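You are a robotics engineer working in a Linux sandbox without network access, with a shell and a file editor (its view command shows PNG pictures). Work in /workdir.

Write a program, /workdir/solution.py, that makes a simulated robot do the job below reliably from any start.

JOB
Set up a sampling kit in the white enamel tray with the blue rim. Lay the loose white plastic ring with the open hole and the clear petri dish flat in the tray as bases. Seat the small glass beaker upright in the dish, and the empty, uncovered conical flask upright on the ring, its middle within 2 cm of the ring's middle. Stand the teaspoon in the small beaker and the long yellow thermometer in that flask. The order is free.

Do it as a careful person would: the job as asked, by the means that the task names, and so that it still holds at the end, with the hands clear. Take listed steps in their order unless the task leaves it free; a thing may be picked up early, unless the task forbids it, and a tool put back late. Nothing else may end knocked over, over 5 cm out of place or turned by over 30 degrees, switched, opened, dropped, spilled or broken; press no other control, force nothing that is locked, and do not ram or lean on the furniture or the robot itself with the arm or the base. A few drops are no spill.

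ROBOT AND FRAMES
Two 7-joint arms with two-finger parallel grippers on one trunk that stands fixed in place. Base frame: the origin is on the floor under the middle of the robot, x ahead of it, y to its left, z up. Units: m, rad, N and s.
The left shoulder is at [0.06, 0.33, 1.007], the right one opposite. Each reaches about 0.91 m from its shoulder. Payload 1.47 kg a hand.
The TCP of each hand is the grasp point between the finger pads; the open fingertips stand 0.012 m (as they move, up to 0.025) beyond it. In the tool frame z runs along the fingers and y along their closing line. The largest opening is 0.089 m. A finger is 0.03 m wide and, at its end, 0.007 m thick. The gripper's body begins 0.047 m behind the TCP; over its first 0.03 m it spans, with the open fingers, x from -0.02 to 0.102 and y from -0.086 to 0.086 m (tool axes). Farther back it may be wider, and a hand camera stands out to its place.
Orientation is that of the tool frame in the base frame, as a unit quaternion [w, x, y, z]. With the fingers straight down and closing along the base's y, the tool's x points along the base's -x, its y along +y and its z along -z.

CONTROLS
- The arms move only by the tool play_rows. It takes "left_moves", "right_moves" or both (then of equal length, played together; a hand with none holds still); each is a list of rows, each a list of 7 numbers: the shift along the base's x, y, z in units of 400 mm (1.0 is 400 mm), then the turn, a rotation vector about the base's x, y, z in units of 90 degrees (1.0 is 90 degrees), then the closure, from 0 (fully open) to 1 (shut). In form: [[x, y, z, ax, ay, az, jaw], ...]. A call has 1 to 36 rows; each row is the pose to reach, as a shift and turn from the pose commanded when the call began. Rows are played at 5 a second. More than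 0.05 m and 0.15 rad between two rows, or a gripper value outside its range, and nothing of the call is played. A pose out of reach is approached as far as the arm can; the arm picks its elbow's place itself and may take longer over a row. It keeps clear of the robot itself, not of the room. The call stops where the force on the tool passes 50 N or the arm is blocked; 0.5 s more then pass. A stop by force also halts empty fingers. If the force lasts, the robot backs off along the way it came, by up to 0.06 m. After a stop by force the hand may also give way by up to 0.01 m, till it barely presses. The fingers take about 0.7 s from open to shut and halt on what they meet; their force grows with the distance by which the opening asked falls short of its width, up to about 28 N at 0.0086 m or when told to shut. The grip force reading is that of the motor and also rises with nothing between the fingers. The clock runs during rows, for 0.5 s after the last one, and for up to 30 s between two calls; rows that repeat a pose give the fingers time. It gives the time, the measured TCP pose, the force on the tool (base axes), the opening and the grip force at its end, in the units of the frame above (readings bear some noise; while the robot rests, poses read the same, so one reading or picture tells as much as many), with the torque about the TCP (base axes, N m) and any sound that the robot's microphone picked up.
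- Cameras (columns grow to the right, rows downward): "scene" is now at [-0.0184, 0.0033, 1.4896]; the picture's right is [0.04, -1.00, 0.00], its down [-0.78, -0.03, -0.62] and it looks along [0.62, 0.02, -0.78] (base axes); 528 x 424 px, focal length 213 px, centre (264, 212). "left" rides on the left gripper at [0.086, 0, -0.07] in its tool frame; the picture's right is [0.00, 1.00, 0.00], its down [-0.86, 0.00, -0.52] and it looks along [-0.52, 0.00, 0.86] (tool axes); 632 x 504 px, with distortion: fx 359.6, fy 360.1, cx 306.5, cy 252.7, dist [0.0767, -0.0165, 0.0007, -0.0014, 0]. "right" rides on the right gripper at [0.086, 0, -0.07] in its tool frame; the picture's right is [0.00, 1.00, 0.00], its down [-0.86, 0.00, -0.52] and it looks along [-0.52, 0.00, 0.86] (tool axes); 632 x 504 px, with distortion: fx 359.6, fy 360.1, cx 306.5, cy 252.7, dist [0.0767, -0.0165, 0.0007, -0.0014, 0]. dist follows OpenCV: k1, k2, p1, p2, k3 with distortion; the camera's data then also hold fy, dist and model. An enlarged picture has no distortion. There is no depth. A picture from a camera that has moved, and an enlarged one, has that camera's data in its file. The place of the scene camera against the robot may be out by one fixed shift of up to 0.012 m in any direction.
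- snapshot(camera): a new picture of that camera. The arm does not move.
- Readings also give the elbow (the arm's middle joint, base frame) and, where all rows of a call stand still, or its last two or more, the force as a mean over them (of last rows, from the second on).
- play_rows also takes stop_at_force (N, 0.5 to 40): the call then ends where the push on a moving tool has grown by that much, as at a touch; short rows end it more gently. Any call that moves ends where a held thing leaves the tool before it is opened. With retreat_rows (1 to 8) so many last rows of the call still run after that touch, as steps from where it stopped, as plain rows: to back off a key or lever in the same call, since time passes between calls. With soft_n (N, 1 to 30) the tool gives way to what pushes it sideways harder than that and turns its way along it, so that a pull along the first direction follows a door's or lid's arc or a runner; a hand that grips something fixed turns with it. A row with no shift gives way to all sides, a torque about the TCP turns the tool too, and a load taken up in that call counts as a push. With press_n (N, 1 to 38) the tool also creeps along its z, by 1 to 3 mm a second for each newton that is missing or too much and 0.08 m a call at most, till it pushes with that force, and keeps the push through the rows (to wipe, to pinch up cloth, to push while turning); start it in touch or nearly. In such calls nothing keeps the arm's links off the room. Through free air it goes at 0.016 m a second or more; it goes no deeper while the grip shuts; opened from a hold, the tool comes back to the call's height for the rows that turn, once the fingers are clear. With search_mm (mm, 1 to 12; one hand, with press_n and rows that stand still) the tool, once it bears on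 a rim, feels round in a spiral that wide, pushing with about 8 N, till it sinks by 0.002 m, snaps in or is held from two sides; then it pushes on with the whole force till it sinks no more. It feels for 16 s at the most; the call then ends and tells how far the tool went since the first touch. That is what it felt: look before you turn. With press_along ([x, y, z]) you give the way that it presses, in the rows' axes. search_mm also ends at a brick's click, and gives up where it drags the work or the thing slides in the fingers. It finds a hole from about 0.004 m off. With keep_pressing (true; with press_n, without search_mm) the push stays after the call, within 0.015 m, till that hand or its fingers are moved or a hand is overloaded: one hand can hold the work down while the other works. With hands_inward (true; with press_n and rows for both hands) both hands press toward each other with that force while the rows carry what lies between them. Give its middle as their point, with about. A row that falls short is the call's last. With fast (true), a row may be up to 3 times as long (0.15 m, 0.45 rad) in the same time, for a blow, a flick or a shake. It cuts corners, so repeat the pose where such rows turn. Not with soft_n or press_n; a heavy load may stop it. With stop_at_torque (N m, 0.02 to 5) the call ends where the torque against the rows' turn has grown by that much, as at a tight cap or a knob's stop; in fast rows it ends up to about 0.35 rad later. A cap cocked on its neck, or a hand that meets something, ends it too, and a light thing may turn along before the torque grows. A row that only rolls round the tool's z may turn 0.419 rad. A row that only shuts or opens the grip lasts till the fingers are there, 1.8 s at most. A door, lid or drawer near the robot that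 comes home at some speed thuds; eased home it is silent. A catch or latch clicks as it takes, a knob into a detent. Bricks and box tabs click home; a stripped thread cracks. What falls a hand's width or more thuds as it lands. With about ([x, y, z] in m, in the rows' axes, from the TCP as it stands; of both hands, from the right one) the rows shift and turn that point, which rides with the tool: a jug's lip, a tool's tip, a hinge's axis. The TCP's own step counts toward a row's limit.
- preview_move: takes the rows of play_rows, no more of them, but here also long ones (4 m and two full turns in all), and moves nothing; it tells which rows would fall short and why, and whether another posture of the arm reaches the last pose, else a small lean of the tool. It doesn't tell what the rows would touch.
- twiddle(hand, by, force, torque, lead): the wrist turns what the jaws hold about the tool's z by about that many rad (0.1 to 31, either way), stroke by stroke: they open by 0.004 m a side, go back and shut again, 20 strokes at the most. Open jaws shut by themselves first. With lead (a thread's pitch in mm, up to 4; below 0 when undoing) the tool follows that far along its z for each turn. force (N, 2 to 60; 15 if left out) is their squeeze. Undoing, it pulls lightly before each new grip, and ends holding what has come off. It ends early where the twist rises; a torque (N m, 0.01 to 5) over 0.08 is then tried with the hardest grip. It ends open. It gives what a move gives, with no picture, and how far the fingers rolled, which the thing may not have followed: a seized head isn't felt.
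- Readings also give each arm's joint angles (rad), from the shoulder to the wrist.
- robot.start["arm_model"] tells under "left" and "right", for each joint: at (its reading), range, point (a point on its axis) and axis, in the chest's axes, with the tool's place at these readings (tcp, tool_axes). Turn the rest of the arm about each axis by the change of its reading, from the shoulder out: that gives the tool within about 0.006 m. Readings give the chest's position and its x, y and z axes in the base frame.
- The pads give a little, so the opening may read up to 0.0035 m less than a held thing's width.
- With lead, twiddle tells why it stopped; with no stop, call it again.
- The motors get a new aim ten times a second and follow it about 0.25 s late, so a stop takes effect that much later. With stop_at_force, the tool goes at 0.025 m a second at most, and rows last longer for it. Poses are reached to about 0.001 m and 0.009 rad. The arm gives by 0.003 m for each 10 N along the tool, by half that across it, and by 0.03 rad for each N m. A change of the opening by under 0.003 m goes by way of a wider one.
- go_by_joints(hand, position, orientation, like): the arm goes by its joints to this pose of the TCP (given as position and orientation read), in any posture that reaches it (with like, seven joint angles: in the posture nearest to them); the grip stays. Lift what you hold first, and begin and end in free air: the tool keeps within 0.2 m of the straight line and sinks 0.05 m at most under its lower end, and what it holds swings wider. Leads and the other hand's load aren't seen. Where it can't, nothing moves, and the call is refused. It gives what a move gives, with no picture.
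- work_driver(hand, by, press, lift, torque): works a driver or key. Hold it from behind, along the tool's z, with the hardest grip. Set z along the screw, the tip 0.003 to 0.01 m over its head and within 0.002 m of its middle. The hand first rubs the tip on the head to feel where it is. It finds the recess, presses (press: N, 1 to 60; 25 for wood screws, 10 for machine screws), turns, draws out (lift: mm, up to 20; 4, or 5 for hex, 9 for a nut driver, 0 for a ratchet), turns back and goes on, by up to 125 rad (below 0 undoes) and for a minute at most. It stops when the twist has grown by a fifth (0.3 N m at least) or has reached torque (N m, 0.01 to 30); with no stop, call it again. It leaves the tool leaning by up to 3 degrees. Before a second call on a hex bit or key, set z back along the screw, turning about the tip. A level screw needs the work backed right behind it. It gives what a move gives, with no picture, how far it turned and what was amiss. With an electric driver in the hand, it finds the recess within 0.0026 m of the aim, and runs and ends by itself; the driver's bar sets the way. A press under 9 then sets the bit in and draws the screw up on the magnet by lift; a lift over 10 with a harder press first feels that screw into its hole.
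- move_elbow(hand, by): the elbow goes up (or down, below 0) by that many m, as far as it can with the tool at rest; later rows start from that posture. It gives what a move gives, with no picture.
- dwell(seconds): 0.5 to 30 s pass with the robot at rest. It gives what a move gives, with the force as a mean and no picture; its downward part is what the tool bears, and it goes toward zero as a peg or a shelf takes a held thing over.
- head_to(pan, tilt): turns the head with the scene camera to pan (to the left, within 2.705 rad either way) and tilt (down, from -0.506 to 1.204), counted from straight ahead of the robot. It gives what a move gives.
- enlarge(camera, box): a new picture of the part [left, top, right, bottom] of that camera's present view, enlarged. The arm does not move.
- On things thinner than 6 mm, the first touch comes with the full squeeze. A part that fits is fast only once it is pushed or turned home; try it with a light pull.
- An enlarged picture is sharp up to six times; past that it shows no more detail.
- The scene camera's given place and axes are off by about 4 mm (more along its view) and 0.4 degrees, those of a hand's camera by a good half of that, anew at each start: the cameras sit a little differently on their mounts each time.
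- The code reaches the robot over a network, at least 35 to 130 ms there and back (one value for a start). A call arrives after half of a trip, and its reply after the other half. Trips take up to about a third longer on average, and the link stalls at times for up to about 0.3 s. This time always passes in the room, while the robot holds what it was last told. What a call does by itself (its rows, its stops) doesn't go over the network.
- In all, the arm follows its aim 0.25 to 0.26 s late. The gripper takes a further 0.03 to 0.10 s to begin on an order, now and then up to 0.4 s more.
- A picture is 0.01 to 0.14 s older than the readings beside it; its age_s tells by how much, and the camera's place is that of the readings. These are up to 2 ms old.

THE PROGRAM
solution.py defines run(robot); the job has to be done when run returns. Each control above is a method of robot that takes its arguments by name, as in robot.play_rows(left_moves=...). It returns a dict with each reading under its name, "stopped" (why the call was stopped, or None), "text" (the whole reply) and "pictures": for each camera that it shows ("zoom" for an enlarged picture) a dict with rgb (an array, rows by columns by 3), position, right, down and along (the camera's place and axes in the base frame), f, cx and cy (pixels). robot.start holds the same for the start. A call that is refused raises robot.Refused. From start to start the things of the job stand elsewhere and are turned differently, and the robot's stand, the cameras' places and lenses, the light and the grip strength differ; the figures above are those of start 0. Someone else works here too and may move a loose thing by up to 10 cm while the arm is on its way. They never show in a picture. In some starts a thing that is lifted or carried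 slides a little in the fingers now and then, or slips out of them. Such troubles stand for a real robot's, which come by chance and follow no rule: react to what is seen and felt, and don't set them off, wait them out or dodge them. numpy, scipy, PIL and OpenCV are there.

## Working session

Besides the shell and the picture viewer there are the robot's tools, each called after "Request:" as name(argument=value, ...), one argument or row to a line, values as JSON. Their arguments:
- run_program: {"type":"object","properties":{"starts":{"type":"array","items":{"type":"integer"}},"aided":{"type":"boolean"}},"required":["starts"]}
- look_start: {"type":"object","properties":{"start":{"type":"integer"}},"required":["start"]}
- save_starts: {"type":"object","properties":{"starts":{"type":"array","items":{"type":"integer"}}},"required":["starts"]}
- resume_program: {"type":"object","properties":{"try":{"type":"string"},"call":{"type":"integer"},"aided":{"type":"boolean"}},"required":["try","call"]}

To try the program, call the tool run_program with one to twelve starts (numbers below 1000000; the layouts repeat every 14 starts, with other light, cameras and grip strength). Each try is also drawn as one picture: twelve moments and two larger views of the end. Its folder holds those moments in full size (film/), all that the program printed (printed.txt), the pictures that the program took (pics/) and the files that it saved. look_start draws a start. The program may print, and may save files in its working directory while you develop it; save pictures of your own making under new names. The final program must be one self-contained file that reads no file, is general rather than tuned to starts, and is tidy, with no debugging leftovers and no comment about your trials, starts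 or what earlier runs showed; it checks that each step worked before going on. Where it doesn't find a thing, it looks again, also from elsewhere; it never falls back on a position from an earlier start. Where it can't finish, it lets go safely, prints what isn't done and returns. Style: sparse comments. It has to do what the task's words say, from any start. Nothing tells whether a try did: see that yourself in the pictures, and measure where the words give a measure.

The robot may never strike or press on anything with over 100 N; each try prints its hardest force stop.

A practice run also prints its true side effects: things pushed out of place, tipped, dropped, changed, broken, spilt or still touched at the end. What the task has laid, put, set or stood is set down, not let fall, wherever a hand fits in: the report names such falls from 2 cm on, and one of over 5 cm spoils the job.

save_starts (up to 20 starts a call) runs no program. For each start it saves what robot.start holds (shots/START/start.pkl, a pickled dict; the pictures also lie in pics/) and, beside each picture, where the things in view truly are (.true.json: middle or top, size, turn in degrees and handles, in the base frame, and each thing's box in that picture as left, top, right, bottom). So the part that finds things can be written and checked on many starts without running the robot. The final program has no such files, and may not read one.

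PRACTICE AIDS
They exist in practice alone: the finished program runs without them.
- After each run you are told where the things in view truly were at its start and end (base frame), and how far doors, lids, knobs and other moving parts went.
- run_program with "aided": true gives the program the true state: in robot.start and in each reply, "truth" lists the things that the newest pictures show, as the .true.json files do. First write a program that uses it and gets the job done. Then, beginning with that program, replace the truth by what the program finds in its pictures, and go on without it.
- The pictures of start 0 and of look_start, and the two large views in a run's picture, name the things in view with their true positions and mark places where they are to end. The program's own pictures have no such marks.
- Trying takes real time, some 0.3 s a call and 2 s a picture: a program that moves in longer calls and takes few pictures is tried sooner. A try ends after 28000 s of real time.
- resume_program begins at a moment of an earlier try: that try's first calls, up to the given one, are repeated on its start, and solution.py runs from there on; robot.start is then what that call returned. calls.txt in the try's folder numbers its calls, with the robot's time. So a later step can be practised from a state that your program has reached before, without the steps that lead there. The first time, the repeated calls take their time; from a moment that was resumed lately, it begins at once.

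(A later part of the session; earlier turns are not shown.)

```bash
cd /workdir; ls; ls dev; wc -l dev/p*.py; for s in 34 9 42 28; do echo == $s; cat runs/017_start$s/log.txt | cut -c1-200 | head -120; done
```

```text
dev
pics
runs
shots
solution.py
start0
base.py
build.sh
build_true.sh
e1.py
e2.py
e3.py
e4.py
e5.py
e6.py
e7.py
ed.py
final.py
geo.py
kin.py
lg.sh
lib.py
mont.py
o1.txt
o2.txt
p1_geom.py
p2_arm.py
p3_old.py
p3_see.py
p4_eyes.py
p4_true.py
p4_v14.py
p4_v15.py
p5_job.py
p5_old.py
p5_v14.py
p5_v15.py
p9_exp.py
p9_log.py
pk.py
t1.py
t10.py
t11.py
t12.py
t13.py
t14.py
t15.py
t16.py
t17.py
t18.py
t19.py
t2.py
t20.py
t21.py
t22.py
t23.py
t24.py
t25.py
t26.py
t27.py
t28.py
t29.py
t3.py
t30.py
t31.py
t32.py
t33.py
t34.py
t35.py
t36.py
t37.py
t38.py
t39.py
t4.py
t40.py
t41.py
t42.py
t43.py
t44.py
t45.py
t46.py
t5.py
t6.py
t7.py
t8.py
t9.py
v1.py
vp.py
   255 dev/p1_geom.py
   237 dev/p2_arm.py
   349 dev/p3_old.py
   401 dev/p3_see.py
   264 dev/p4_eyes.py
    40 dev/p4_true.py
   182 dev/p4_v14.py
   240 dev/p4_v15.py
   455 dev/p5_job.py
   297 dev/p5_old.py
   396 dev/p5_v14.py
   446 dev/p5_v15.py
    40 dev/p9_exp.py
    73 dev/p9_log.py
     9 dev/pk.py
  3684 total
== 34
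0.115 0 0.0 t0 0 [9.2, 9.2, 9.2, 8.8]  [1, 0, -1] t1 [0, 0, 1] [1, -1, -3] F28.3
0.115 0 0.006 t0 13 [8.8]  SLIP [0.469, 0.27, 0.861]
0.103 0 0.0 t0 0 [8.8, 8.8, 8.8, 8.8]  [0, -1, 0] t0 [0, -1, 0] [0, 0, 0] F27.5
0.103 -15 0.0 t0 0 [8.5, 8.5, 8.5, 8.5]  [-1, -1, 1] t0 [-1, 0, 0] [-1, 0, 0] F27.4
0.09 -20 0.0 t0 0 [8.0, 8.0, 8.0, 8.0]  [0, -1, 0] t0 [1, -1, 0] [1, -1, 1] F28.2
0.103 0 0.005 t0 0 [8.8, 8.8, 8.8, 8.8]  [0, -1, 0] t0 [0, -1, 0] [0, 0, 0] F20.4
0.115 0 0.0 t0 0 [9.0, 9.0, 9.0, 8.7]  [0, 0, 0] t2 [0, 0, 0] [0, -1, -2] F28.4
0.115 0 0.006 t0 18 [9.2, 9.2, 9.2]  [0, 0, 1] t17 [-1, 0, 0] SLIP [0.499, 0.294, 0.861]
0.103 0 0.0 t0 18 [2.9, 2.9, 2.9, 2.9]  [0, 3, -1] t91 [0, 2, -2] [0, 3, -1] F24.3
0.103 -15 0.0 t0 18 [2.3, 2.3, 2.3, 2.3]  [0, 2, 1] t91 [0, 1, 1] [-1, 2, 1] F24.7
0.09 -20 0.0 t0 18 [8.0, 8.0, 8.0, 8.0]  [-1, 0, 0] t18 [0, 0, 0] [0, -1, 0] F27.8
0.103 0 0.005 t0 18 [7.9, 3.1, 3.1, 3.1]  [1, 1, 0] t91 [0, 2, -1] [0, 2, -1] F12.1
0.115 0 0.0 t0 13 [4.0, 4.0, 4.0, 4.0]  [0, -2, -1] t86 [0, -2, -2] [-1, -3, -1] F25.5
0.115 0 0.006 t0 13 [8.8, 3.4, 3.4, 3.4]  [0, -3, 1] t86 [0, -3, 0] [0, -3, 0] F10.6
0.103 0 0.0 t0 13 [8.7, 8.7, 8.7, 8.7]  [0, -1, 0] t14 [0, 0, 0] [-1, -1, 0] F28.1
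0.103 -15 0.0 t0 13 [2.2, 2.2, 2.2, 2.2]  [0, -3, -1] t87 [-1, -3, -1] [-1, -2, -1] F24.5
0.09 -20 0.0 t0 13 [8.1, 8.1, 8.1, 8.1]  [-1, -2, 0] t13 [0, -2, 0] [0, -2, 0] F27.7
0.103 0 0.005 t0 13 [8.9, 8.9, 8.9, 8.9]  [0, -1, 0] t14 [0, 0, 0] [-1, -2, 0] F20.6
== 9
0.115 0 0.0 t0 0 [8.7, 8.7, 2.4, 2.4]  [0, -2, -3] t11 [0, -5, 0] [0, -5, 1] F19.5
0.115 0 0.006 t0 13 [8.7, 3.9, 3.9, 3.9]  [0, 0, 3] t87 [-1, -1, 3] [0, 0, 2] F8.1
0.103 0 0.0 t0 13 [8.7, 8.7, 8.7, 2.9]  [0, 0, 0] t11 [0, -1, 0] [-1, -2, 3] F20.1
0.103 -15 0.0 t0 13 [2.8, 2.8, 2.8, 2.8]  [-1, -2, 0] t87 [-1, -2, 0] [-1, -2, 0] F20.0
0.09 -20 0.0 t0 13 [8.1, 8.1, 8.1, 8.1]  [1, 0, 0] t13 [1, 0, 0] [1, 0, 0] F22.9
0.103 0 0.005 t0 13 [8.7, 8.7, 8.7, 8.7]  [0, -1, 1] t12 [-1, -1, 0] [0, -2, 0] F11.1
0.115 0 0.0 t0 13 [3.3, 3.3, 3.3, 3.8]  [0, 0, 0] t88 [0, -1, 0] [0, -1, -1] F21.0
0.115 0 0.006 t0 18 [9.2, 9.2, 8.8, 3.5]  [-1, 1, 0] t18 [-2, 1, 0] [-2, 1, 1] F8.2
0.103 0 0.0 t0 18 [8.5, 2.8, 2.8, 2.8]  [-1, 2, 0] t92 [0, 2, -1] [0, 2, -1] F20.1
0.103 -15 0.0 t0 18 [2.7, 2.0, 2.0, 2.0]  [0, 1, 3] t78 [1, 1, 2] [0, 1, 3] F18.9
0.09 -20 0.0 t0 18 [7.8, 7.8, 7.8, 7.8]  [1, 0, 0] t17 [0, 0, 0] [1, 0, 0] F22.9
0.103 0 0.005 t0 18 [8.4, 8.4, 8.4, 8.4]  [1, 3, 0] t23 [0, 2, 0] [0, 2, 0] F9.9
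0.115 0 0.0 t0 13 [3.9, 3.8, 4.0, 4.0]  [2, -2, -1] t88 [1, -1, 0] [1, -1, 0] F20.8
0.115 0 0.006 t0 0 [9.1, 9.1, 9.1, 9.1]  [0, -1, 0] t1 [0, 0, 0] [0, -1, 0] F8.6
0.103 0 0.0 t0 0 [8.8, 8.8, 8.8, 8.8]  [0, 0, 0] t1 [0, -1, 0] [0, -2, 0] F23.0
0.103 -15 0.0 t0 0 [8.8, 8.8, 8.8, 8.8]  [0, 0, 0] t3 [0, 0, 1] [0, 0, 0] F22.7
0.09 -20 0.0 t0 13 [8.0, 8.0, 8.0, 8.0]  [0, -1, 0] t12 [0, -1, 0] [0, -1, 0] F22.9
0.103 0 0.005 t0 13 [8.7, 2.8, 2.8, 2.8]  [0, -3, 6] t90 [0, -3, 5] [-1, -3, 6] F7.7
== 42
0.115 0 0.0 t0 18 [0.0, 0.0, 0.0, 0.0]  [-1, 0, 56] t18 [-160, 62, 52] [-19, 58, 30] F22.7
0.115 0 0.006 t0 5 [9.4, 9.4]  [0, 1, 1] t8 SLIP [0.564, 0.197, 0.862]
== 28
0.115 0 0.0 t0 0 [8.8, 8.8, 8.8, 8.8]  [1, 0, -1] t2 [0, -1, -1] [0, -1, -2] F27.9
0.115 0 0.006 t0 13 [9.0, 9.0]  [1, 0, 0] t15 SLIP [0.551, 0.191, 0.861]
```

```bash
cd /workdir/dev; cat p9_exp.py; cat p9_log.py; cat build.sh
```

```text
NAMES={'spoon':'teaspoon'}
LOG=open('log.txt','w'); TRUTH={}
def log(*a): print(*a,file=LOG,flush=True)
_call=Link.call
def _logged(self,name,**kw):
    r=_call(self,name,**kw)
    for t in r.get('truth') or []: TRUTH[t['name']]=t
    return r
Link.call=_logged
VARIANTS=[(0.115,0,0.0),(0.115,0,0.006),(0.103,0,0.0),(0.103,-15,0.0),(0.09,-20,0.0),(0.103,0,0.005)]
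def run(robot):
    job=Job(Link(robot)); job.unfold(); job.survey(); room=job.room; arm=job.arms[0]; eyes=job.eyes
    rng=np.random.default_rng(int(arm.link.reading['time_s']*1000)); bed=room.things['spoon']
    bed=bed._replace(foot=bed.foot+[0.02,0.06,0])
    for k in range(18):
        along,tilt,squeeze=VARIANTS[k%len(VARIANTS)]
        rod=room.things['spoon']
        def hold(rod):
            R=attitude(bearing(rod.axis),tilt); point=rod.foot+along*rod.axis
            return tips_at('spoon',np.r_[point[:2],room.floor],R)
        arm.jaw=1-0.03/WIDE
        arm.move([backed(hold(rod),0.09)])
        rod=eyes.follow('spoon',[eyes.shoot(arm),eyes.overview(middle_of('spoon',rod))]); pose=hold(rod)
        arm.move([backed(pose,0.008)],0.02); arm.feel(-0.016*UP,0.001)
        c0=arm.pose.R.T@(np.array(TRUTH['teaspoon']['centre'])-arm.pose.p); t0=TRUTH['teaspoon']['tilt']
        held=in_tool(rod,arm.pose); R0=arm.aim.R; out=[arm.grip(squeeze)]; note=''
        def rel(): return np.round((arm.pose.R.T@(np.array(TRUTH['teaspoon']['centre'])-arm.pose.p)-c0)*1000).astype(int).tolist()
        try:
            up=shifted(arm.aim,0.055*UP); arm.move([up],0.015); out.append(arm.read('opening')); note+=f" {rel()} t{TRUTH['teaspoon']['tilt']}"
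            arm.move([Pose(up.p+[0,0.08,0.1],attitude(-60,78+tilt))],0.03,0.1); out.append(arm.read('opening')); note+=f" {rel()}"
            arm.link.call('dwell',seconds=15)
            over=holding(held,attitude(0,tilt),bed._replace(foot=bed.foot+0.03*UP))
            arm.move([over],0.03,0.1); out.append(arm.read('opening')); note+=f" {rel()} F{arm.read('gripper_force')}"
            arm.feel(-0.04*UP,0.002,2.0); room.things['spoon']=in_room(held,arm.pose)
            arm.grip(0.03); arm.move([backed(arm.aim,0.09)],0.02)
        except Trouble as e:
            note+=' SLIP '+str(TRUTH['teaspoon']['centre']); arm.jaw=0; arm.park(); del room.things['spoon']; job.survey()
        log(along,tilt,squeeze,'t0',t0,np.round(np.array(out)*1000,1).tolist(),note)
        if 'spoon' not in room.things: break


import pickle, traceback, time, sys
NAMES={'ring':'bath ring','dish':'petri dish','beaker':'small beaker','flask':'conical flask','spoon':'teaspoon','thermometer':'lab thermometer','large beaker':'large beaker'}
np.set_printoptions(precision=4,suppress=True,linewidth=200)
TRUTH={}; COUNT=[0]; LOG=open('log.txt','w'); ROOM=[None]
def log(*a): print(*a,file=LOG,flush=True)
def _tag():
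    f=sys._getframe(2); words=[]; extra={}
    while f:
        n=f.f_code.co_name; me=f.f_locals.get('self')
        if isinstance(me,Transfer) and not words:
            words=[n,me.name]+(['%.3f'%f.f_locals['height']] if n=='align' else [])
            if n=='reach': words[0]=['ready','at','again'][sorted(_lines).index(f.f_lineno)]
            extra=dict(held=me.held and tuple(me.held),arm=me.arm.side)
        if isinstance(me,Job) and n=='survey': words=['survey',str(me.surveys)]
        f=f.f_back
    return ' '.join(words),extra
import dis
_lines={i.positions.lineno for i in dis.get_instructions(Transfer.reach) if i.argval=='shoot'}
_call=Link.call
def _logged(self,name,**kw):
    COUNT[0]+=1
    r=_call(self,name,**kw)
    changed=[]
    for t in r.get('truth') or []:
        o=TRUTH.get(t['name'])
        if o and t['name'] in NAMES.values() and 'foot_top_z' in t and (np.abs(np.array(o.get('centre') or o.get('top'))-(t.get('centre') or t.get('top'))).max()>0.0015 or abs(o['tilt']-t['tilt'])>1): changed.append(f"{t['name'].split()[-1]} {t.get('centre') or t.get('top')} y{t['yaw']:.0f} t{t['tilt']} z{t['foot_top_z'][0]}")
        TRUTH[t['name']]=t
    h='left' if 'left_moves' in kw or 'left' in (kw.get('camera'),kw.get('hand')) else 'right'
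    g=self.reading
    if name in('snapshot','enlarge'):
        pic=list(r['pictures'].values())[0]; tag,extra=_tag()
        pic=dict(pic); pic['rgb']=cv2.imencode('.png',pic['rgb'])[1]
        room=ROOM[0]; extra['things']={k:tuple(v) for k,v in room.things.items()}; extra['room']=(room.bench,room.tray and tuple(room.tray),room.screen and tuple(room.screen))
        pickle.dump(dict(pic=pic,side=kw['camera'],tag=tag,truth=dict(TRUTH),fresh=[t['name'] for t in r.get('truth') or []],read={k:v for k,v in g.items() if k not in('pictures','arm_model','truth')},**extra),open(f'{COUNT[0]:03d}.pkl','wb'))
        log(COUNT[0],'%.1f'%g['time_s'],name,kw['camera'],tag,'|',changed or '')
    else:
        n=len(kw.get(h+'_moves',[]))
        extra=[l for l in r['text'].split('\n') if not l.startswith(('left_','right_','time_s','chest','head pan','left joints','right joints','stopped in'))]
        log(COUNT[0],'%.1f'%g['time_s'],name.replace('play_rows',''),h[0],n,'sf' if 'stop_at_force' in kw else '',g[h+'_position'],'F',g[h+'_force'],'open',g[h+'_opening'],'STOP '+r['stopped'].replace('the force on the tool changed by as much as was asked','touch').split('; the commanded')[0].replace('stopped in ','') if r['stopped'] else '',extra or '',changed or '')
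    return r
Link.call=_logged
def _err(name,thing):
    t=TRUTH.get(NAMES.get(name))
    if thing is None or not t or 'centre' not in t: return ''
    return 'err %s'%np.round((middle_of(name,thing)-t['centre'])*1000).astype(int).tolist()
def _wrap(cls,method,show):
    old=getattr(cls,method)
    def new(self,*a,**k):
        t0=time.process_time(); out=old(self,*a,**k); log('   ',method,show(self,out,*a),'%.1fs'%(time.process_time()-t0)); return out
    setattr(cls,method,new)
_fit=lambda self,fit,name,*a:f"{name} {fit.score:.2f} {middle_of(name,fit.thing).round(3) if fit.thing else ''} lean {lean(fit.thing.axis) if fit.thing else 0:.0f} {_err(name,fit.thing)}"
_wrap(Eyes,'find',_fit); _wrap(Eyes,'askew',_fit); _wrap(Eyes,'in_vessel',_fit); _wrap(Eyes,'in_hand',_fit)
_wrap(Eyes,'settle',lambda self,out,name,fit,views,last:f"{name} {out} stayed {refine(name,views,last,LEVEL/2).score if last else 0:.2f} {_err(name,self.room.things.get(name))}")
_wrap(Eyes,'still_there',lambda self,out,name,views:f"{name} {out} stayed {refine(name,views,self.room.things[name],LEVEL/2).score:.2f} {_err(name,self.room.things[name])}")
_wrap(Eyes,'check_beaker',lambda self,out,views:"lean %.1f"%lean(self.room.things['beaker'].axis) if 'beaker' in self.room.things else '')
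_wrap(Transfer,'lower',lambda self,out,yaw:f"{self.name} {out} yaw {yaw} above {(in_room(self.held,self.arm.pose).foot-self.seat)[2]:.4f}")
_wrap(Transfer,'plan',lambda self,out:f"{self.name}{' laid' if self.laid else ''} "+(f"{out[0].side} yaw {bearing(out[1].pose.R[:,0]):.0f} tilt {180-lean(out[1].pose.R[:,2]):.0f} n {len(out[2])}" if out else 'NONE'))
_ti=Trouble.__init__
def _trouble(self,*a): _ti(self,*a); log('TROUBLE',*a)
Trouble.__init__=_trouble
_ri=Room.__init__
def _room(self): _ri(self); ROOM[0]=self
Room.__init__=_room
_run=run
def run(robot):
    for t in robot.start.get('truth') or []: TRUTH[t['name']]=t
    t0=time.process_time()
    try: _run(robot)
    except Exception as e:
        log(traceback.format_exc()); print('EXC',repr(e))
    print('calls',COUNT[0],'cpu %.0f'%(time.process_time()-t0))
cd /workdir/dev; cat p1_geom.py p2_arm.py p3_see.py p4_eyes.py p5_job.py > final.py; cat final.py ${1:-p9_log.py} > ../solution.py; python -c "exec(open('/workdir/solution.py').read())"; rm -f log.txt
```

```bash
cd /workdir/dev; cat p1_geom.py p2_arm.py
```

```text
"""Sets up the sampling kit in the enamel tray.

Things are found by fitting their known outlines to the pictures. Every arm path is first
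played through on a model of the arm and checked against what has been found.
"""
from collections import namedtuple
from contextlib import suppress
from copy import copy
from functools import lru_cache, partial
from itertools import product

import cv2
import numpy as np
from scipy.spatial.transform import Rotation

UP = np.array([0.0, 0.0, 1.0])
WIDE = 0.0888
# How far behind the TCP a held thing may reach.
PALM = 0.041
FAR = 0.11
CAMERA_AT = np.array([0.086, 0.0, -0.07])
CAMERA_AXES = np.array([[0, 1, 0], [-0.8551, 0, -0.5185], [-0.5185, 0, 0.8551]]).T

TRAY_HALF = np.array([0.145, 0.1995])
TRAY_CORNER = 0.028
TRAY_HEIGHT = 0.04
TRAY_WALL = 0.018
TRAY_FLOOR = 0.004
SCREEN_HEIGHT = 0.1
WORK_AREA = np.array([[0.33, -0.36], [0.86, 0.62]])

# Bodies as stacks of cylinders along their axis: from, to, radius.
BODY = {
    "ring": [(0, 0.013, 0.069)],
    "dish": [(0, 0.014, 0.044)],
    "beaker": [(0, 0.096, 0.038)],
    "flask": [(0, 0.04, 0.042), (0.04, 0.07, 0.035), (0.07, 0.1, 0.026), (0.1, 0.145, 0.019)],
    "spoon": [(0, 0.048, 0.015), (0.048, 0.14, 0.006)],
    "thermometer": [(0, 0.3, 0.006)],
    "large beaker": [(0, 0.2, 0.076)],
    "eyewash": [(0, 0.2, 0.02), (0.2, 0.29, 0.036)],
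    "eyewash lever": [(0.11, 0.2, 0.014)],
}

ORDER = ("dish", "beaker", "spoon", "ring", "flask", "thermometer")
RODS = ("spoon", "thermometer")
BASE = {"beaker": "dish", "spoon": "beaker", "flask": "ring", "thermometer": "flask"}
# How high above its foot a base bears what stands in or on it, and how far from its axis.
BEARS = {"dish": (0.004, 0.01), "ring": (0.013, 0.035), "beaker": (0.003, 0.034), "flask": (0.003, 0.038)}
MOUTH = {"beaker": 0.037, "flask": 0.016}
# How far a glass can slide down between the pads and still be held.
SAG = {"beaker": 0.024, "flask": 0.045}

Pose = namedtuple("Pose", "p R")
Thing = namedtuple("Thing", "foot axis face", defaults=(UP,))


class Trouble(Exception):
    """A step did not work out; the job is looked over and the step tried anew."""


class Slipped(Trouble):
    """A thing has left the fingers."""


def unit(v):
    return v / np.linalg.norm(v, axis=-1, keepdims=True)


def turn(vector):
    return cv2.Rodrigues(np.asarray(vector, float))[0]


def turn_between(start, end):
    return cv2.Rodrigues(end @ start.T)[0].ravel()


def swing(a, b):
    """The shortest turn that takes direction a to direction b."""
    normal = np.cross(a, b)
    size = np.linalg.norm(normal)
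    return turn(normal / size * np.arctan2(size, a @ b)) if size > 1e-9 else np.eye(3)


def heading(degrees):
    return np.array([np.cos(np.radians(degrees)), np.sin(np.radians(degrees)), 0.0])


def bearing(v):
    return np.degrees(np.arctan2(v[1], v[0]))


def apart(a, b):
    return float(np.linalg.norm((a - b)[:2]))


def lean(axis):
    return np.degrees(np.arccos(np.clip(axis[2], -1, 1)))


def attitude(yaw, tilt=0.0):
    """Tool axes with the camera's side facing yaw and the fingers swung out that way by tilt."""
    out, t = heading(yaw), np.radians(tilt)
    x, z = out * np.cos(t) + UP * np.sin(t), out * np.sin(t) - UP * np.cos(t)
    return np.column_stack([x, np.cross(z, x), z])


def shifted(pose, shift):
    return Pose(pose.p + shift, pose.R)


def backed(pose, distance):
    return shifted(pose, -distance * pose.R[:, 2])


def looking_at(point, yaw, tilt, distance):
    R = attitude(yaw, tilt)
    return Pose(point - R @ (CAMERA_AT + distance * CAMERA_AXES[:, 2]), R)


def middle_of(name, thing):
    return thing.foot + BODY[name][-1][1] / 2 * thing.axis


def in_tool(thing, pose):
    return Thing(pose.R.T @ (thing.foot - pose.p), pose.R.T @ thing.axis, pose.R.T @ thing.face)


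def in_room(thing, pose):
    return Thing(pose.p + pose.R @ thing.foot, pose.R @ thing.axis, pose.R @ thing.face)


def holding(held, R, goal):
    """The tool's pose, near the axes R, that brings a held thing to its goal."""
    R = swing(R @ held.axis, goal.axis) @ R
    return Pose(goal.foot - R @ held.foot, R)


def between(start, end, step, angle, eased=False):
    shift, spin = end.p - start.p, turn_between(start.R, end.R)
    count = max(np.linalg.norm(shift) / step, np.linalg.norm(spin) / angle, 1e-3)
    count = int(np.ceil(count * (1.35 if eased else 1)))
    parts = np.arange(1, count + 1) / count
    if eased:
        parts = parts - 0.35 * np.sin(2 * np.pi * parts) / (2 * np.pi)
    return [Pose(start.p + s * shift, turn(s * spin) @ start.R) for s in parts]


def across(axis):
    first = unit(np.cross(axis, np.eye(3)[np.argmin(np.abs(axis))]))
    return first, np.cross(axis, first)


def fingertip(opening):
    """How far the fingertips stand beyond the TCP; the linkage swings them out as they shut."""
    return np.sqrt(0.055 ** 2 - (opening / 2 - 0.009) ** 2) - 0.030


def box_points(low, high, step):
    lines = [np.linspace(a, b, int(np.ceil(abs(b - a) / step)) + 1) for a, b in zip(low, high)]
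    grid = np.array(list(product(*lines)))
    return grid[(np.isclose(grid, low) | np.isclose(grid, high)).any(axis=1)]


def hand_parts(opening, step):
    """Points on the fingers, knuckles, body and camera of a hand, part by part."""
    tip, half = fingertip(opening), opening / 2
    side = [box_points((-0.015, half, tip - 0.026), (0.016, half + 0.007, tip), step),
            box_points((-0.016, half, tip - 0.058), (0.016, half + 0.016, tip - 0.026), step),
            box_points((-0.02, 0.02, -0.1), (0.02, max(half + 0.042, 0.064), -0.047), 1.5 * step)]
    return side + [part * [1, -1, 1] for part in side] + [
        box_points((-0.038, -0.05, -0.15), (0.038, 0.05, -0.08), 1.8 * step),
        box_points((-0.06, -0.02, -0.145), (-0.038, 0.02, -0.095), 1.8 * step),
        box_points((0.068, -0.018, -0.092), (0.105, 0.018, -0.05), 1.5 * step)]


@lru_cache(64)
def hand_points(opening):
    return np.vstack(hand_parts(opening, 0.014))


def body_points(name, thing):
    first, second = across(thing.axis)
    angles = np.linspace(0, 2 * np.pi, 16, endpoint=False)[:, None]
    round_ = np.cos(angles) * first + np.sin(angles) * second
    return np.vstack([thing.foot + h * thing.axis + radius * round_[::1 if radius > 0.01 else 4]
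                      for low, high, radius in BODY[name]
                      for h in np.linspace(low, high, int((high - low) / 0.02) + 2)])


def corner_gap(a, b):
    return np.sqrt(np.maximum(a, 0) ** 2 + np.maximum(b, 0) ** 2) + np.minimum(np.maximum(a, b), 0)


class Room:
    """What has been found so far, and how far points are from it."""

    def __init__(self):
        self.bench = 0.85
        self.tray = None
        self.screen = None
        self.things = {}

    @property
    def floor(self):
        return self.bench + TRAY_FLOOR

    def from_rim(self, points):
        """Level distance from the tray's outer edge, below zero inside."""
        local = np.abs((points - self.tray.p) @ self.tray.R)[..., :2] - (TRAY_HALF - TRAY_CORNER)
        return corner_gap(local[..., 0], local[..., 1]) - TRAY_CORNER

    def from_screen(self, points):
        """Level distance from the low screen that ends the bench, below zero beyond it."""
        return (points - self.screen.p) @ self.screen.R[:, 1]

    def ground(self, points):
        return np.where(self.from_rim(points) < 0, self.floor, self.bench)

    def resting(self, name, places):
        """Places lifted to what would bear a thing there."""
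        heights, base = self.ground(places), self.things.get(BASE.get(name))
        if base is not None and name not in RODS:
            height, radius = BEARS[BASE[name]]
            on_base = np.linalg.norm((places - base.foot)[..., :2], axis=-1) < radius
            heights = np.where(on_base, base.foot[2] + height, heights)
        return places * [1, 1, 0] + heights[..., None] * UP

    def gap_to(self, name, points):
        thing = self.things[name]
        offset = points - thing.foot
        h = offset @ thing.axis
        r = np.sqrt(np.maximum(np.einsum("ij,ij->i", offset, offset) - h ** 2, 0))
        gaps = np.full(len(points), FAR)
        near = (r < 0.08 + FAR) & (h < BODY[name][-1][1] + FAR)
        r, h = r[near], h[near]
        gaps[near] = np.min([corner_gap(r - radius, np.maximum(low - h, h - high))
                             for low, high, radius in BODY[name]], axis=0)
        return gaps

    def gap(self, points, skip=()):
        if self.tray is None:
            return corner_gap(0.27 - points[..., 0], points[..., 2] - self.bench - 0.26)
        height = points[..., 2] - self.bench
        rim, side = self.from_rim(points), self.from_screen(points)
        wall = TRAY_WALL * (1 - 0.3 * np.clip(height / TRAY_HEIGHT, 0, 1))
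        clutter = np.where(points[..., 0] > self.tray.p[0] + 0.1, 0.4, 0.21)
        gaps = [corner_gap(np.maximum(rim, -wall - rim), height - TRAY_HEIGHT),
                corner_gap(np.maximum(side, -0.012 - side), height - SCREEN_HEIGHT),
                corner_gap(np.maximum(side + 0.06, 0.3 - points[..., 0]), height - clutter),
                corner_gap(WORK_AREA[1][0] - points[..., 0], height - 0.45)]
        gaps += [self.gap_to(name, points) for name in self.things if name not in skip]
        if "bench" not in skip:
            gaps.append(corner_gap(0.27 - points[..., 0], height))
        return np.min(gaps, axis=0)


Leg = namedtuple("Leg", "to opening skip load margin", defaults=(WIDE, (), None, 0.012))


class Link:
    """The line to the robot, with its latest readings."""

    def __init__(self, robot):
        self.robot, self.reading = robot, dict(robot.start)

    def call(self, name, **arguments):
        try:
            reply = getattr(self.robot, name)(**arguments)
        except self.robot.Refused as refusal:
            raise Trouble(f"{name} was refused: {refusal}") from refusal
        self.reading.update(reply)
        return reply


class Arm:
    """One arm: its model for planning, and its commands."""

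    def __init__(self, link, side, room):
        self.link, self.side, self.room = link, side, room
        start = link.reading
        model, chest = start["arm_model"][side], np.array(start["chest position"])
        self.zero, self.limits = np.array(model["at"]), np.array(model["range"])
        self.pivots, self.axes = np.array(model["point"]) + chest, unit(np.array(model["axis"]))
        self.tool = Pose(np.array(model["tcp"]) + chest, np.array(model["tool_axes"]).T)
        self.shoulder = self.pivots[0]
        self.outward = np.sign(self.shoulder[1])
        self.home = Pose(self.shoulder + [0.31, self.outward * 0.17, 0.21],
                         attitude(self.outward * 5, 25))
        self.posture = self.solve(np.array([-0.4, -0.8, 0, 2.2, 0, 1.2, 0]), self.home, 60)[0]
        self.aim, self.jaw, self.other = self.pose, 0.0, None

    def read(self, name):
        return self.link.reading[f"{self.side}_{name}"]

    @property
    def pose(self):
        w, x, y, z = self.read("orientation")
        return Pose(np.array(self.read("position")), Rotation.from_quat([x, y, z, w]).as_matrix())

    @property
    def joints(self):
        return np.array(self.read("joint angles"))

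    def forward(self, joints):
        R, shift = np.eye(3), np.zeros(3)
        pivots, axes = np.zeros((7, 3)), np.zeros((7, 3))
        for i, angle in enumerate(joints - self.zero):
            pivots[i], axes[i] = R @ self.pivots[i] + shift, R @ self.axes[i]
            R = R @ turn(self.axes[i] * angle)
            shift = pivots[i] - R @ self.pivots[i]
        return Pose(R @ self.tool.p + shift, R @ self.tool.R), pivots, axes

    def solve(self, joints, goal, rounds=5):
        for _ in range(rounds):
            pose, pivots, axes = self.forward(joints)
            error = np.r_[goal.p - pose.p, 0.3 * turn_between(pose.R, goal.R)]
            if np.linalg.norm(error) < 1e-3:
                return joints, pivots
            jacobian = np.vstack([np.cross(axes, pose.p - pivots).T, 0.3 * axes.T])
            step = jacobian.T @ np.linalg.solve(jacobian @ jacobian.T + 1e-4 * np.eye(6), error)
            joints = joints + np.clip(step, -0.4, 0.4)
        return joints, None

    @staticmethod
    def link_balls(pivots):
        elbow, wrist, flange = pivots[3], pivots[4], pivots[6]
        centres = [elbow + s * (wrist - elbow) for s in (0, 0.25, 0.5, 0.75, 1)]
        return (np.array(centres + [(wrist + flange) / 2, flange]),
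                np.array([0.08, 0.085, 0.075, 0.06, 0.055, 0.06, 0.045]))

    def balls(self):
        pose, pivots, _ = self.forward(self.joints)
        centres, radii = self.link_balls(pivots)
        hand = pose.p + np.array([[0, 0, -0.06], CAMERA_AT]) @ pose.R.T
        return np.vstack([centres, hand]), np.r_[radii, 0.095, 0.035]

    def outline(self):
        """Convex clouds of points that together cover the arm."""
        pose, (centres, radii) = self.pose, self.link_balls(self.forward(self.joints)[1])
        ball = unit(box_points(-np.ones(3), np.ones(3), 1))
        return ([pose.p + part @ pose.R.T for part in hand_parts(self.read("opening"), 1)]
                + [centre + radius * ball for centre, radius in zip(centres, radii)])

    def within_reach(self, pose):
        behind = pose.p - 0.247 * pose.R[:, 2] - self.shoulder
        along = behind @ pose.R[:, 2]
        aside = np.sqrt(max(behind @ behind - along ** 2, 0))
        return np.hypot(along, aside - 0.076) < 0.642

    def strain(self, pose):
        """How far a pose takes the arm from an easy posture."""
        facing = unit((pose.R[:, 0] + pose.R[:, 2]) * [1, 1, 0])
        twist = np.arccos(np.clip(facing @ unit((pose.p - self.shoulder) * [1, 1, 0]), -1, 1))
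        if twist > 2.5:
            return np.inf
        joints = self.solve(self.posture, pose, 10)[0]
        beyond = np.array([0.55 - joints[5], joints[3] - 2.4, 0.9 - joints[3], abs(joints[4]) - 1.2])
        return twist ** 2 / 3 + np.maximum(beyond, 0) @ [1.5, 3, 1.5, 0.5]

    def hand_gap(self, poses, leg):
        points = hand_points(round(leg.opening, 3))
        if leg.load is not None:
            points = np.vstack([points, leg.load])
        cloud = np.vstack([pose.p + points @ pose.R.T for pose in poses])
        return self.room.gap(cloud, leg.skip).min()

    def rehearse(self, legs, state=None):
        """Plays legs through on the model: the pose and joints at their end, or None."""
        pose, joints = state or (self.pose, self.joints)
        path = []
        for leg in legs:
            poses = between(pose, leg.to, 0.02, 0.09)
            if not self.within_reach(leg.to) or self.hand_gap(poses, leg) < leg.margin:
                return None
            pose, path = leg.to, path + [(pose, leg.skip[:1]) for pose in poses]
        others, sizes = self.other.balls()
        for pose, skip in path:
            after, pivots = self.solve(joints, pose)
            room_left = np.minimum(after - self.limits[:, 0], self.limits[:, 1] - after)
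            if (pivots is None or np.abs(after - joints).max() > 0.4 or room_left.min() < 0.12
                    or after[3] > 2.85 or pivots[3, 2] < self.shoulder[2] + 0.06):
                return None
            joints = after
            centres, radii = self.link_balls(pivots)
            if (self.room.gap(centres, skip) - radii).min() < 0.012:
                return None
            centres, radii = np.vstack([centres, pose.p]), np.r_[radii, 0.1]
            spacing = np.linalg.norm(centres[:, None] - others, axis=-1)
            if (spacing - sizes - radii[:, None]).min() < 0.0:
                return None
        return pose, joints

    def routes(self, start, goal):
        """Ways through free air from start to goal, the plainest first."""
        halfway = turn(turn_between(start.R, goal.R) / 2) @ start.R
        yield [goal]
        for rise in (0.0, 0.05, 0.1, 0.17):
            first = [shifted(start, rise * UP)] if rise else []
            height = max(start.p[2] + rise, goal.p[2])
            last = [shifted(goal, (height - goal.p[2]) * UP), goal]
            if rise:
                yield first + [goal]
                yield first + last
            for part, back in product((0.5, 0.2, 0.8), (0.06, 0.13)):
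                by = start.p + rise * UP + part * (last[0].p - start.p - rise * UP) - [back, 0, 0]
                yield first + [Pose(by, halfway)] + last
        yield [backed(start, 0.08), backed(goal, 0.08), goal]
        yield [backed(start, 0.08), self.home, backed(goal, 0.08), goal]

    def route(self, goal, state=None, then=(), **leg):
        """The first clear way to a goal from which further legs can be played, and their end."""
        state = state or (self.pose, self.joints)
        joints = state[1]
        for pose in between(state[0], goal, 0.08, 0.3):
            joints = self.solve(joints, pose, 3)[0]
        if self.rehearse([Leg(goal, **leg), *then], (goal, joints)):
            for poses in self.routes(state[0], goal):
                if "load" in leg and any(pose.p[0] < min(0.36, state[0].p[0]) for pose in poses):
                    continue
                end = self.rehearse([Leg(pose, **leg) for pose in poses] + list(then), state)
                if end:
                    return poses, end
        return None, None

    def play(self, poses, **options):
        """Plays poses as rows and tells why the call was stopped, if it was."""
        for first in range(0, len(poses), 36):
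            part = poses[first:first + 36]
            rows = [[*((pose.p - self.aim.p) / 0.4).tolist(),
                     *(turn_between(self.aim.R, pose.R) / (np.pi / 2)).tolist(), self.jaw]
                    for pose in part]
            reply = self.link.call("play_rows", **{f"{self.side}_moves": rows}, **options)
            self.aim = self.pose if reply["stopped"] else part[-1]
            if "left the tool" in (reply["stopped"] or ""):
                raise Slipped(f"a thing slipped out of the {self.side} hand")
            if reply["stopped"]:
                return reply["stopped"]
        return None

    def rows(self, poses, step, angle):
        return [row for start, end in zip([self.aim, *poses], poses)
                for row in between(start, end, step, angle, eased=True)]

    def move(self, poses, step=0.045, angle=0.14):
        stopped = self.play(self.rows(poses, step, angle))
        if stopped:
            raise Trouble(stopped)
        if np.linalg.norm(self.pose.p - poses[-1].p) > 0.012:
            self.aim = self.pose
            raise Trouble(f"the {self.side} arm fell short")

    def feel(self, shift, step=0.004, force=3.0):
        """Moves on until something is touched, and tells whether it was."""
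        start, way = self.aim, unit(shift)
        stopped = self.play(between(start, shifted(start, shift), step, 1), stop_at_force=force)
        if stopped:
            self.aim = shifted(start, (self.pose.p - start.p) @ way * way)
        return bool(stopped)

    def grip(self, opening):
        self.jaw = float(np.clip(1 - opening / WIDE, 0, 1))
        self.play([self.aim] * 3)
        return self.read("opening")

    def swings_clear(self, joints):
        """Whether the arm can go by its joints from these to its resting posture."""
        for part in np.linspace(0.05, 1, 25):
            pose, pivots, _ = self.forward(joints + part * (self.posture - joints))
            centres, radii = self.link_balls(pivots)
            if min(self.hand_gap([pose], Leg(pose)), (self.room.gap(centres) - radii).min()) < 0.02:
                return False
        return True

    def park(self):
        if np.linalg.norm(self.pose.p - self.home.p) > 0.01:
            leg = {"margin": 0.002, "opening": WIDE * (1 - self.jaw)}
            poses, _ = self.route(self.home, **leg)
            for back, rise in product((0, 0.05), (0, 0.06, 0.12, 0.2)):
                if poses is None:
                    pose = shifted(backed(self.pose, back), rise * UP)
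                    end = self.rehearse([Leg(pose, **leg)])
                    poses = [pose] if end and self.swings_clear(end[1]) else None
            if poses is None:
                raise Trouble(f"no clear way back for the {self.side} arm")
            self.move(poses)
        if np.abs(self.joints - self.posture).max() > 0.3 or apart(self.pose.p, self.home.p) > 0.01:
            x, y, z, w = Rotation.from_matrix(self.home.R).as_quat().tolist()
            with suppress(Trouble):
                self.link.call("go_by_joints", hand=self.side, position=self.home.p.tolist(),
                               orientation=[w, x, y, z], like=self.posture.tolist())
            self.aim = self.pose
```

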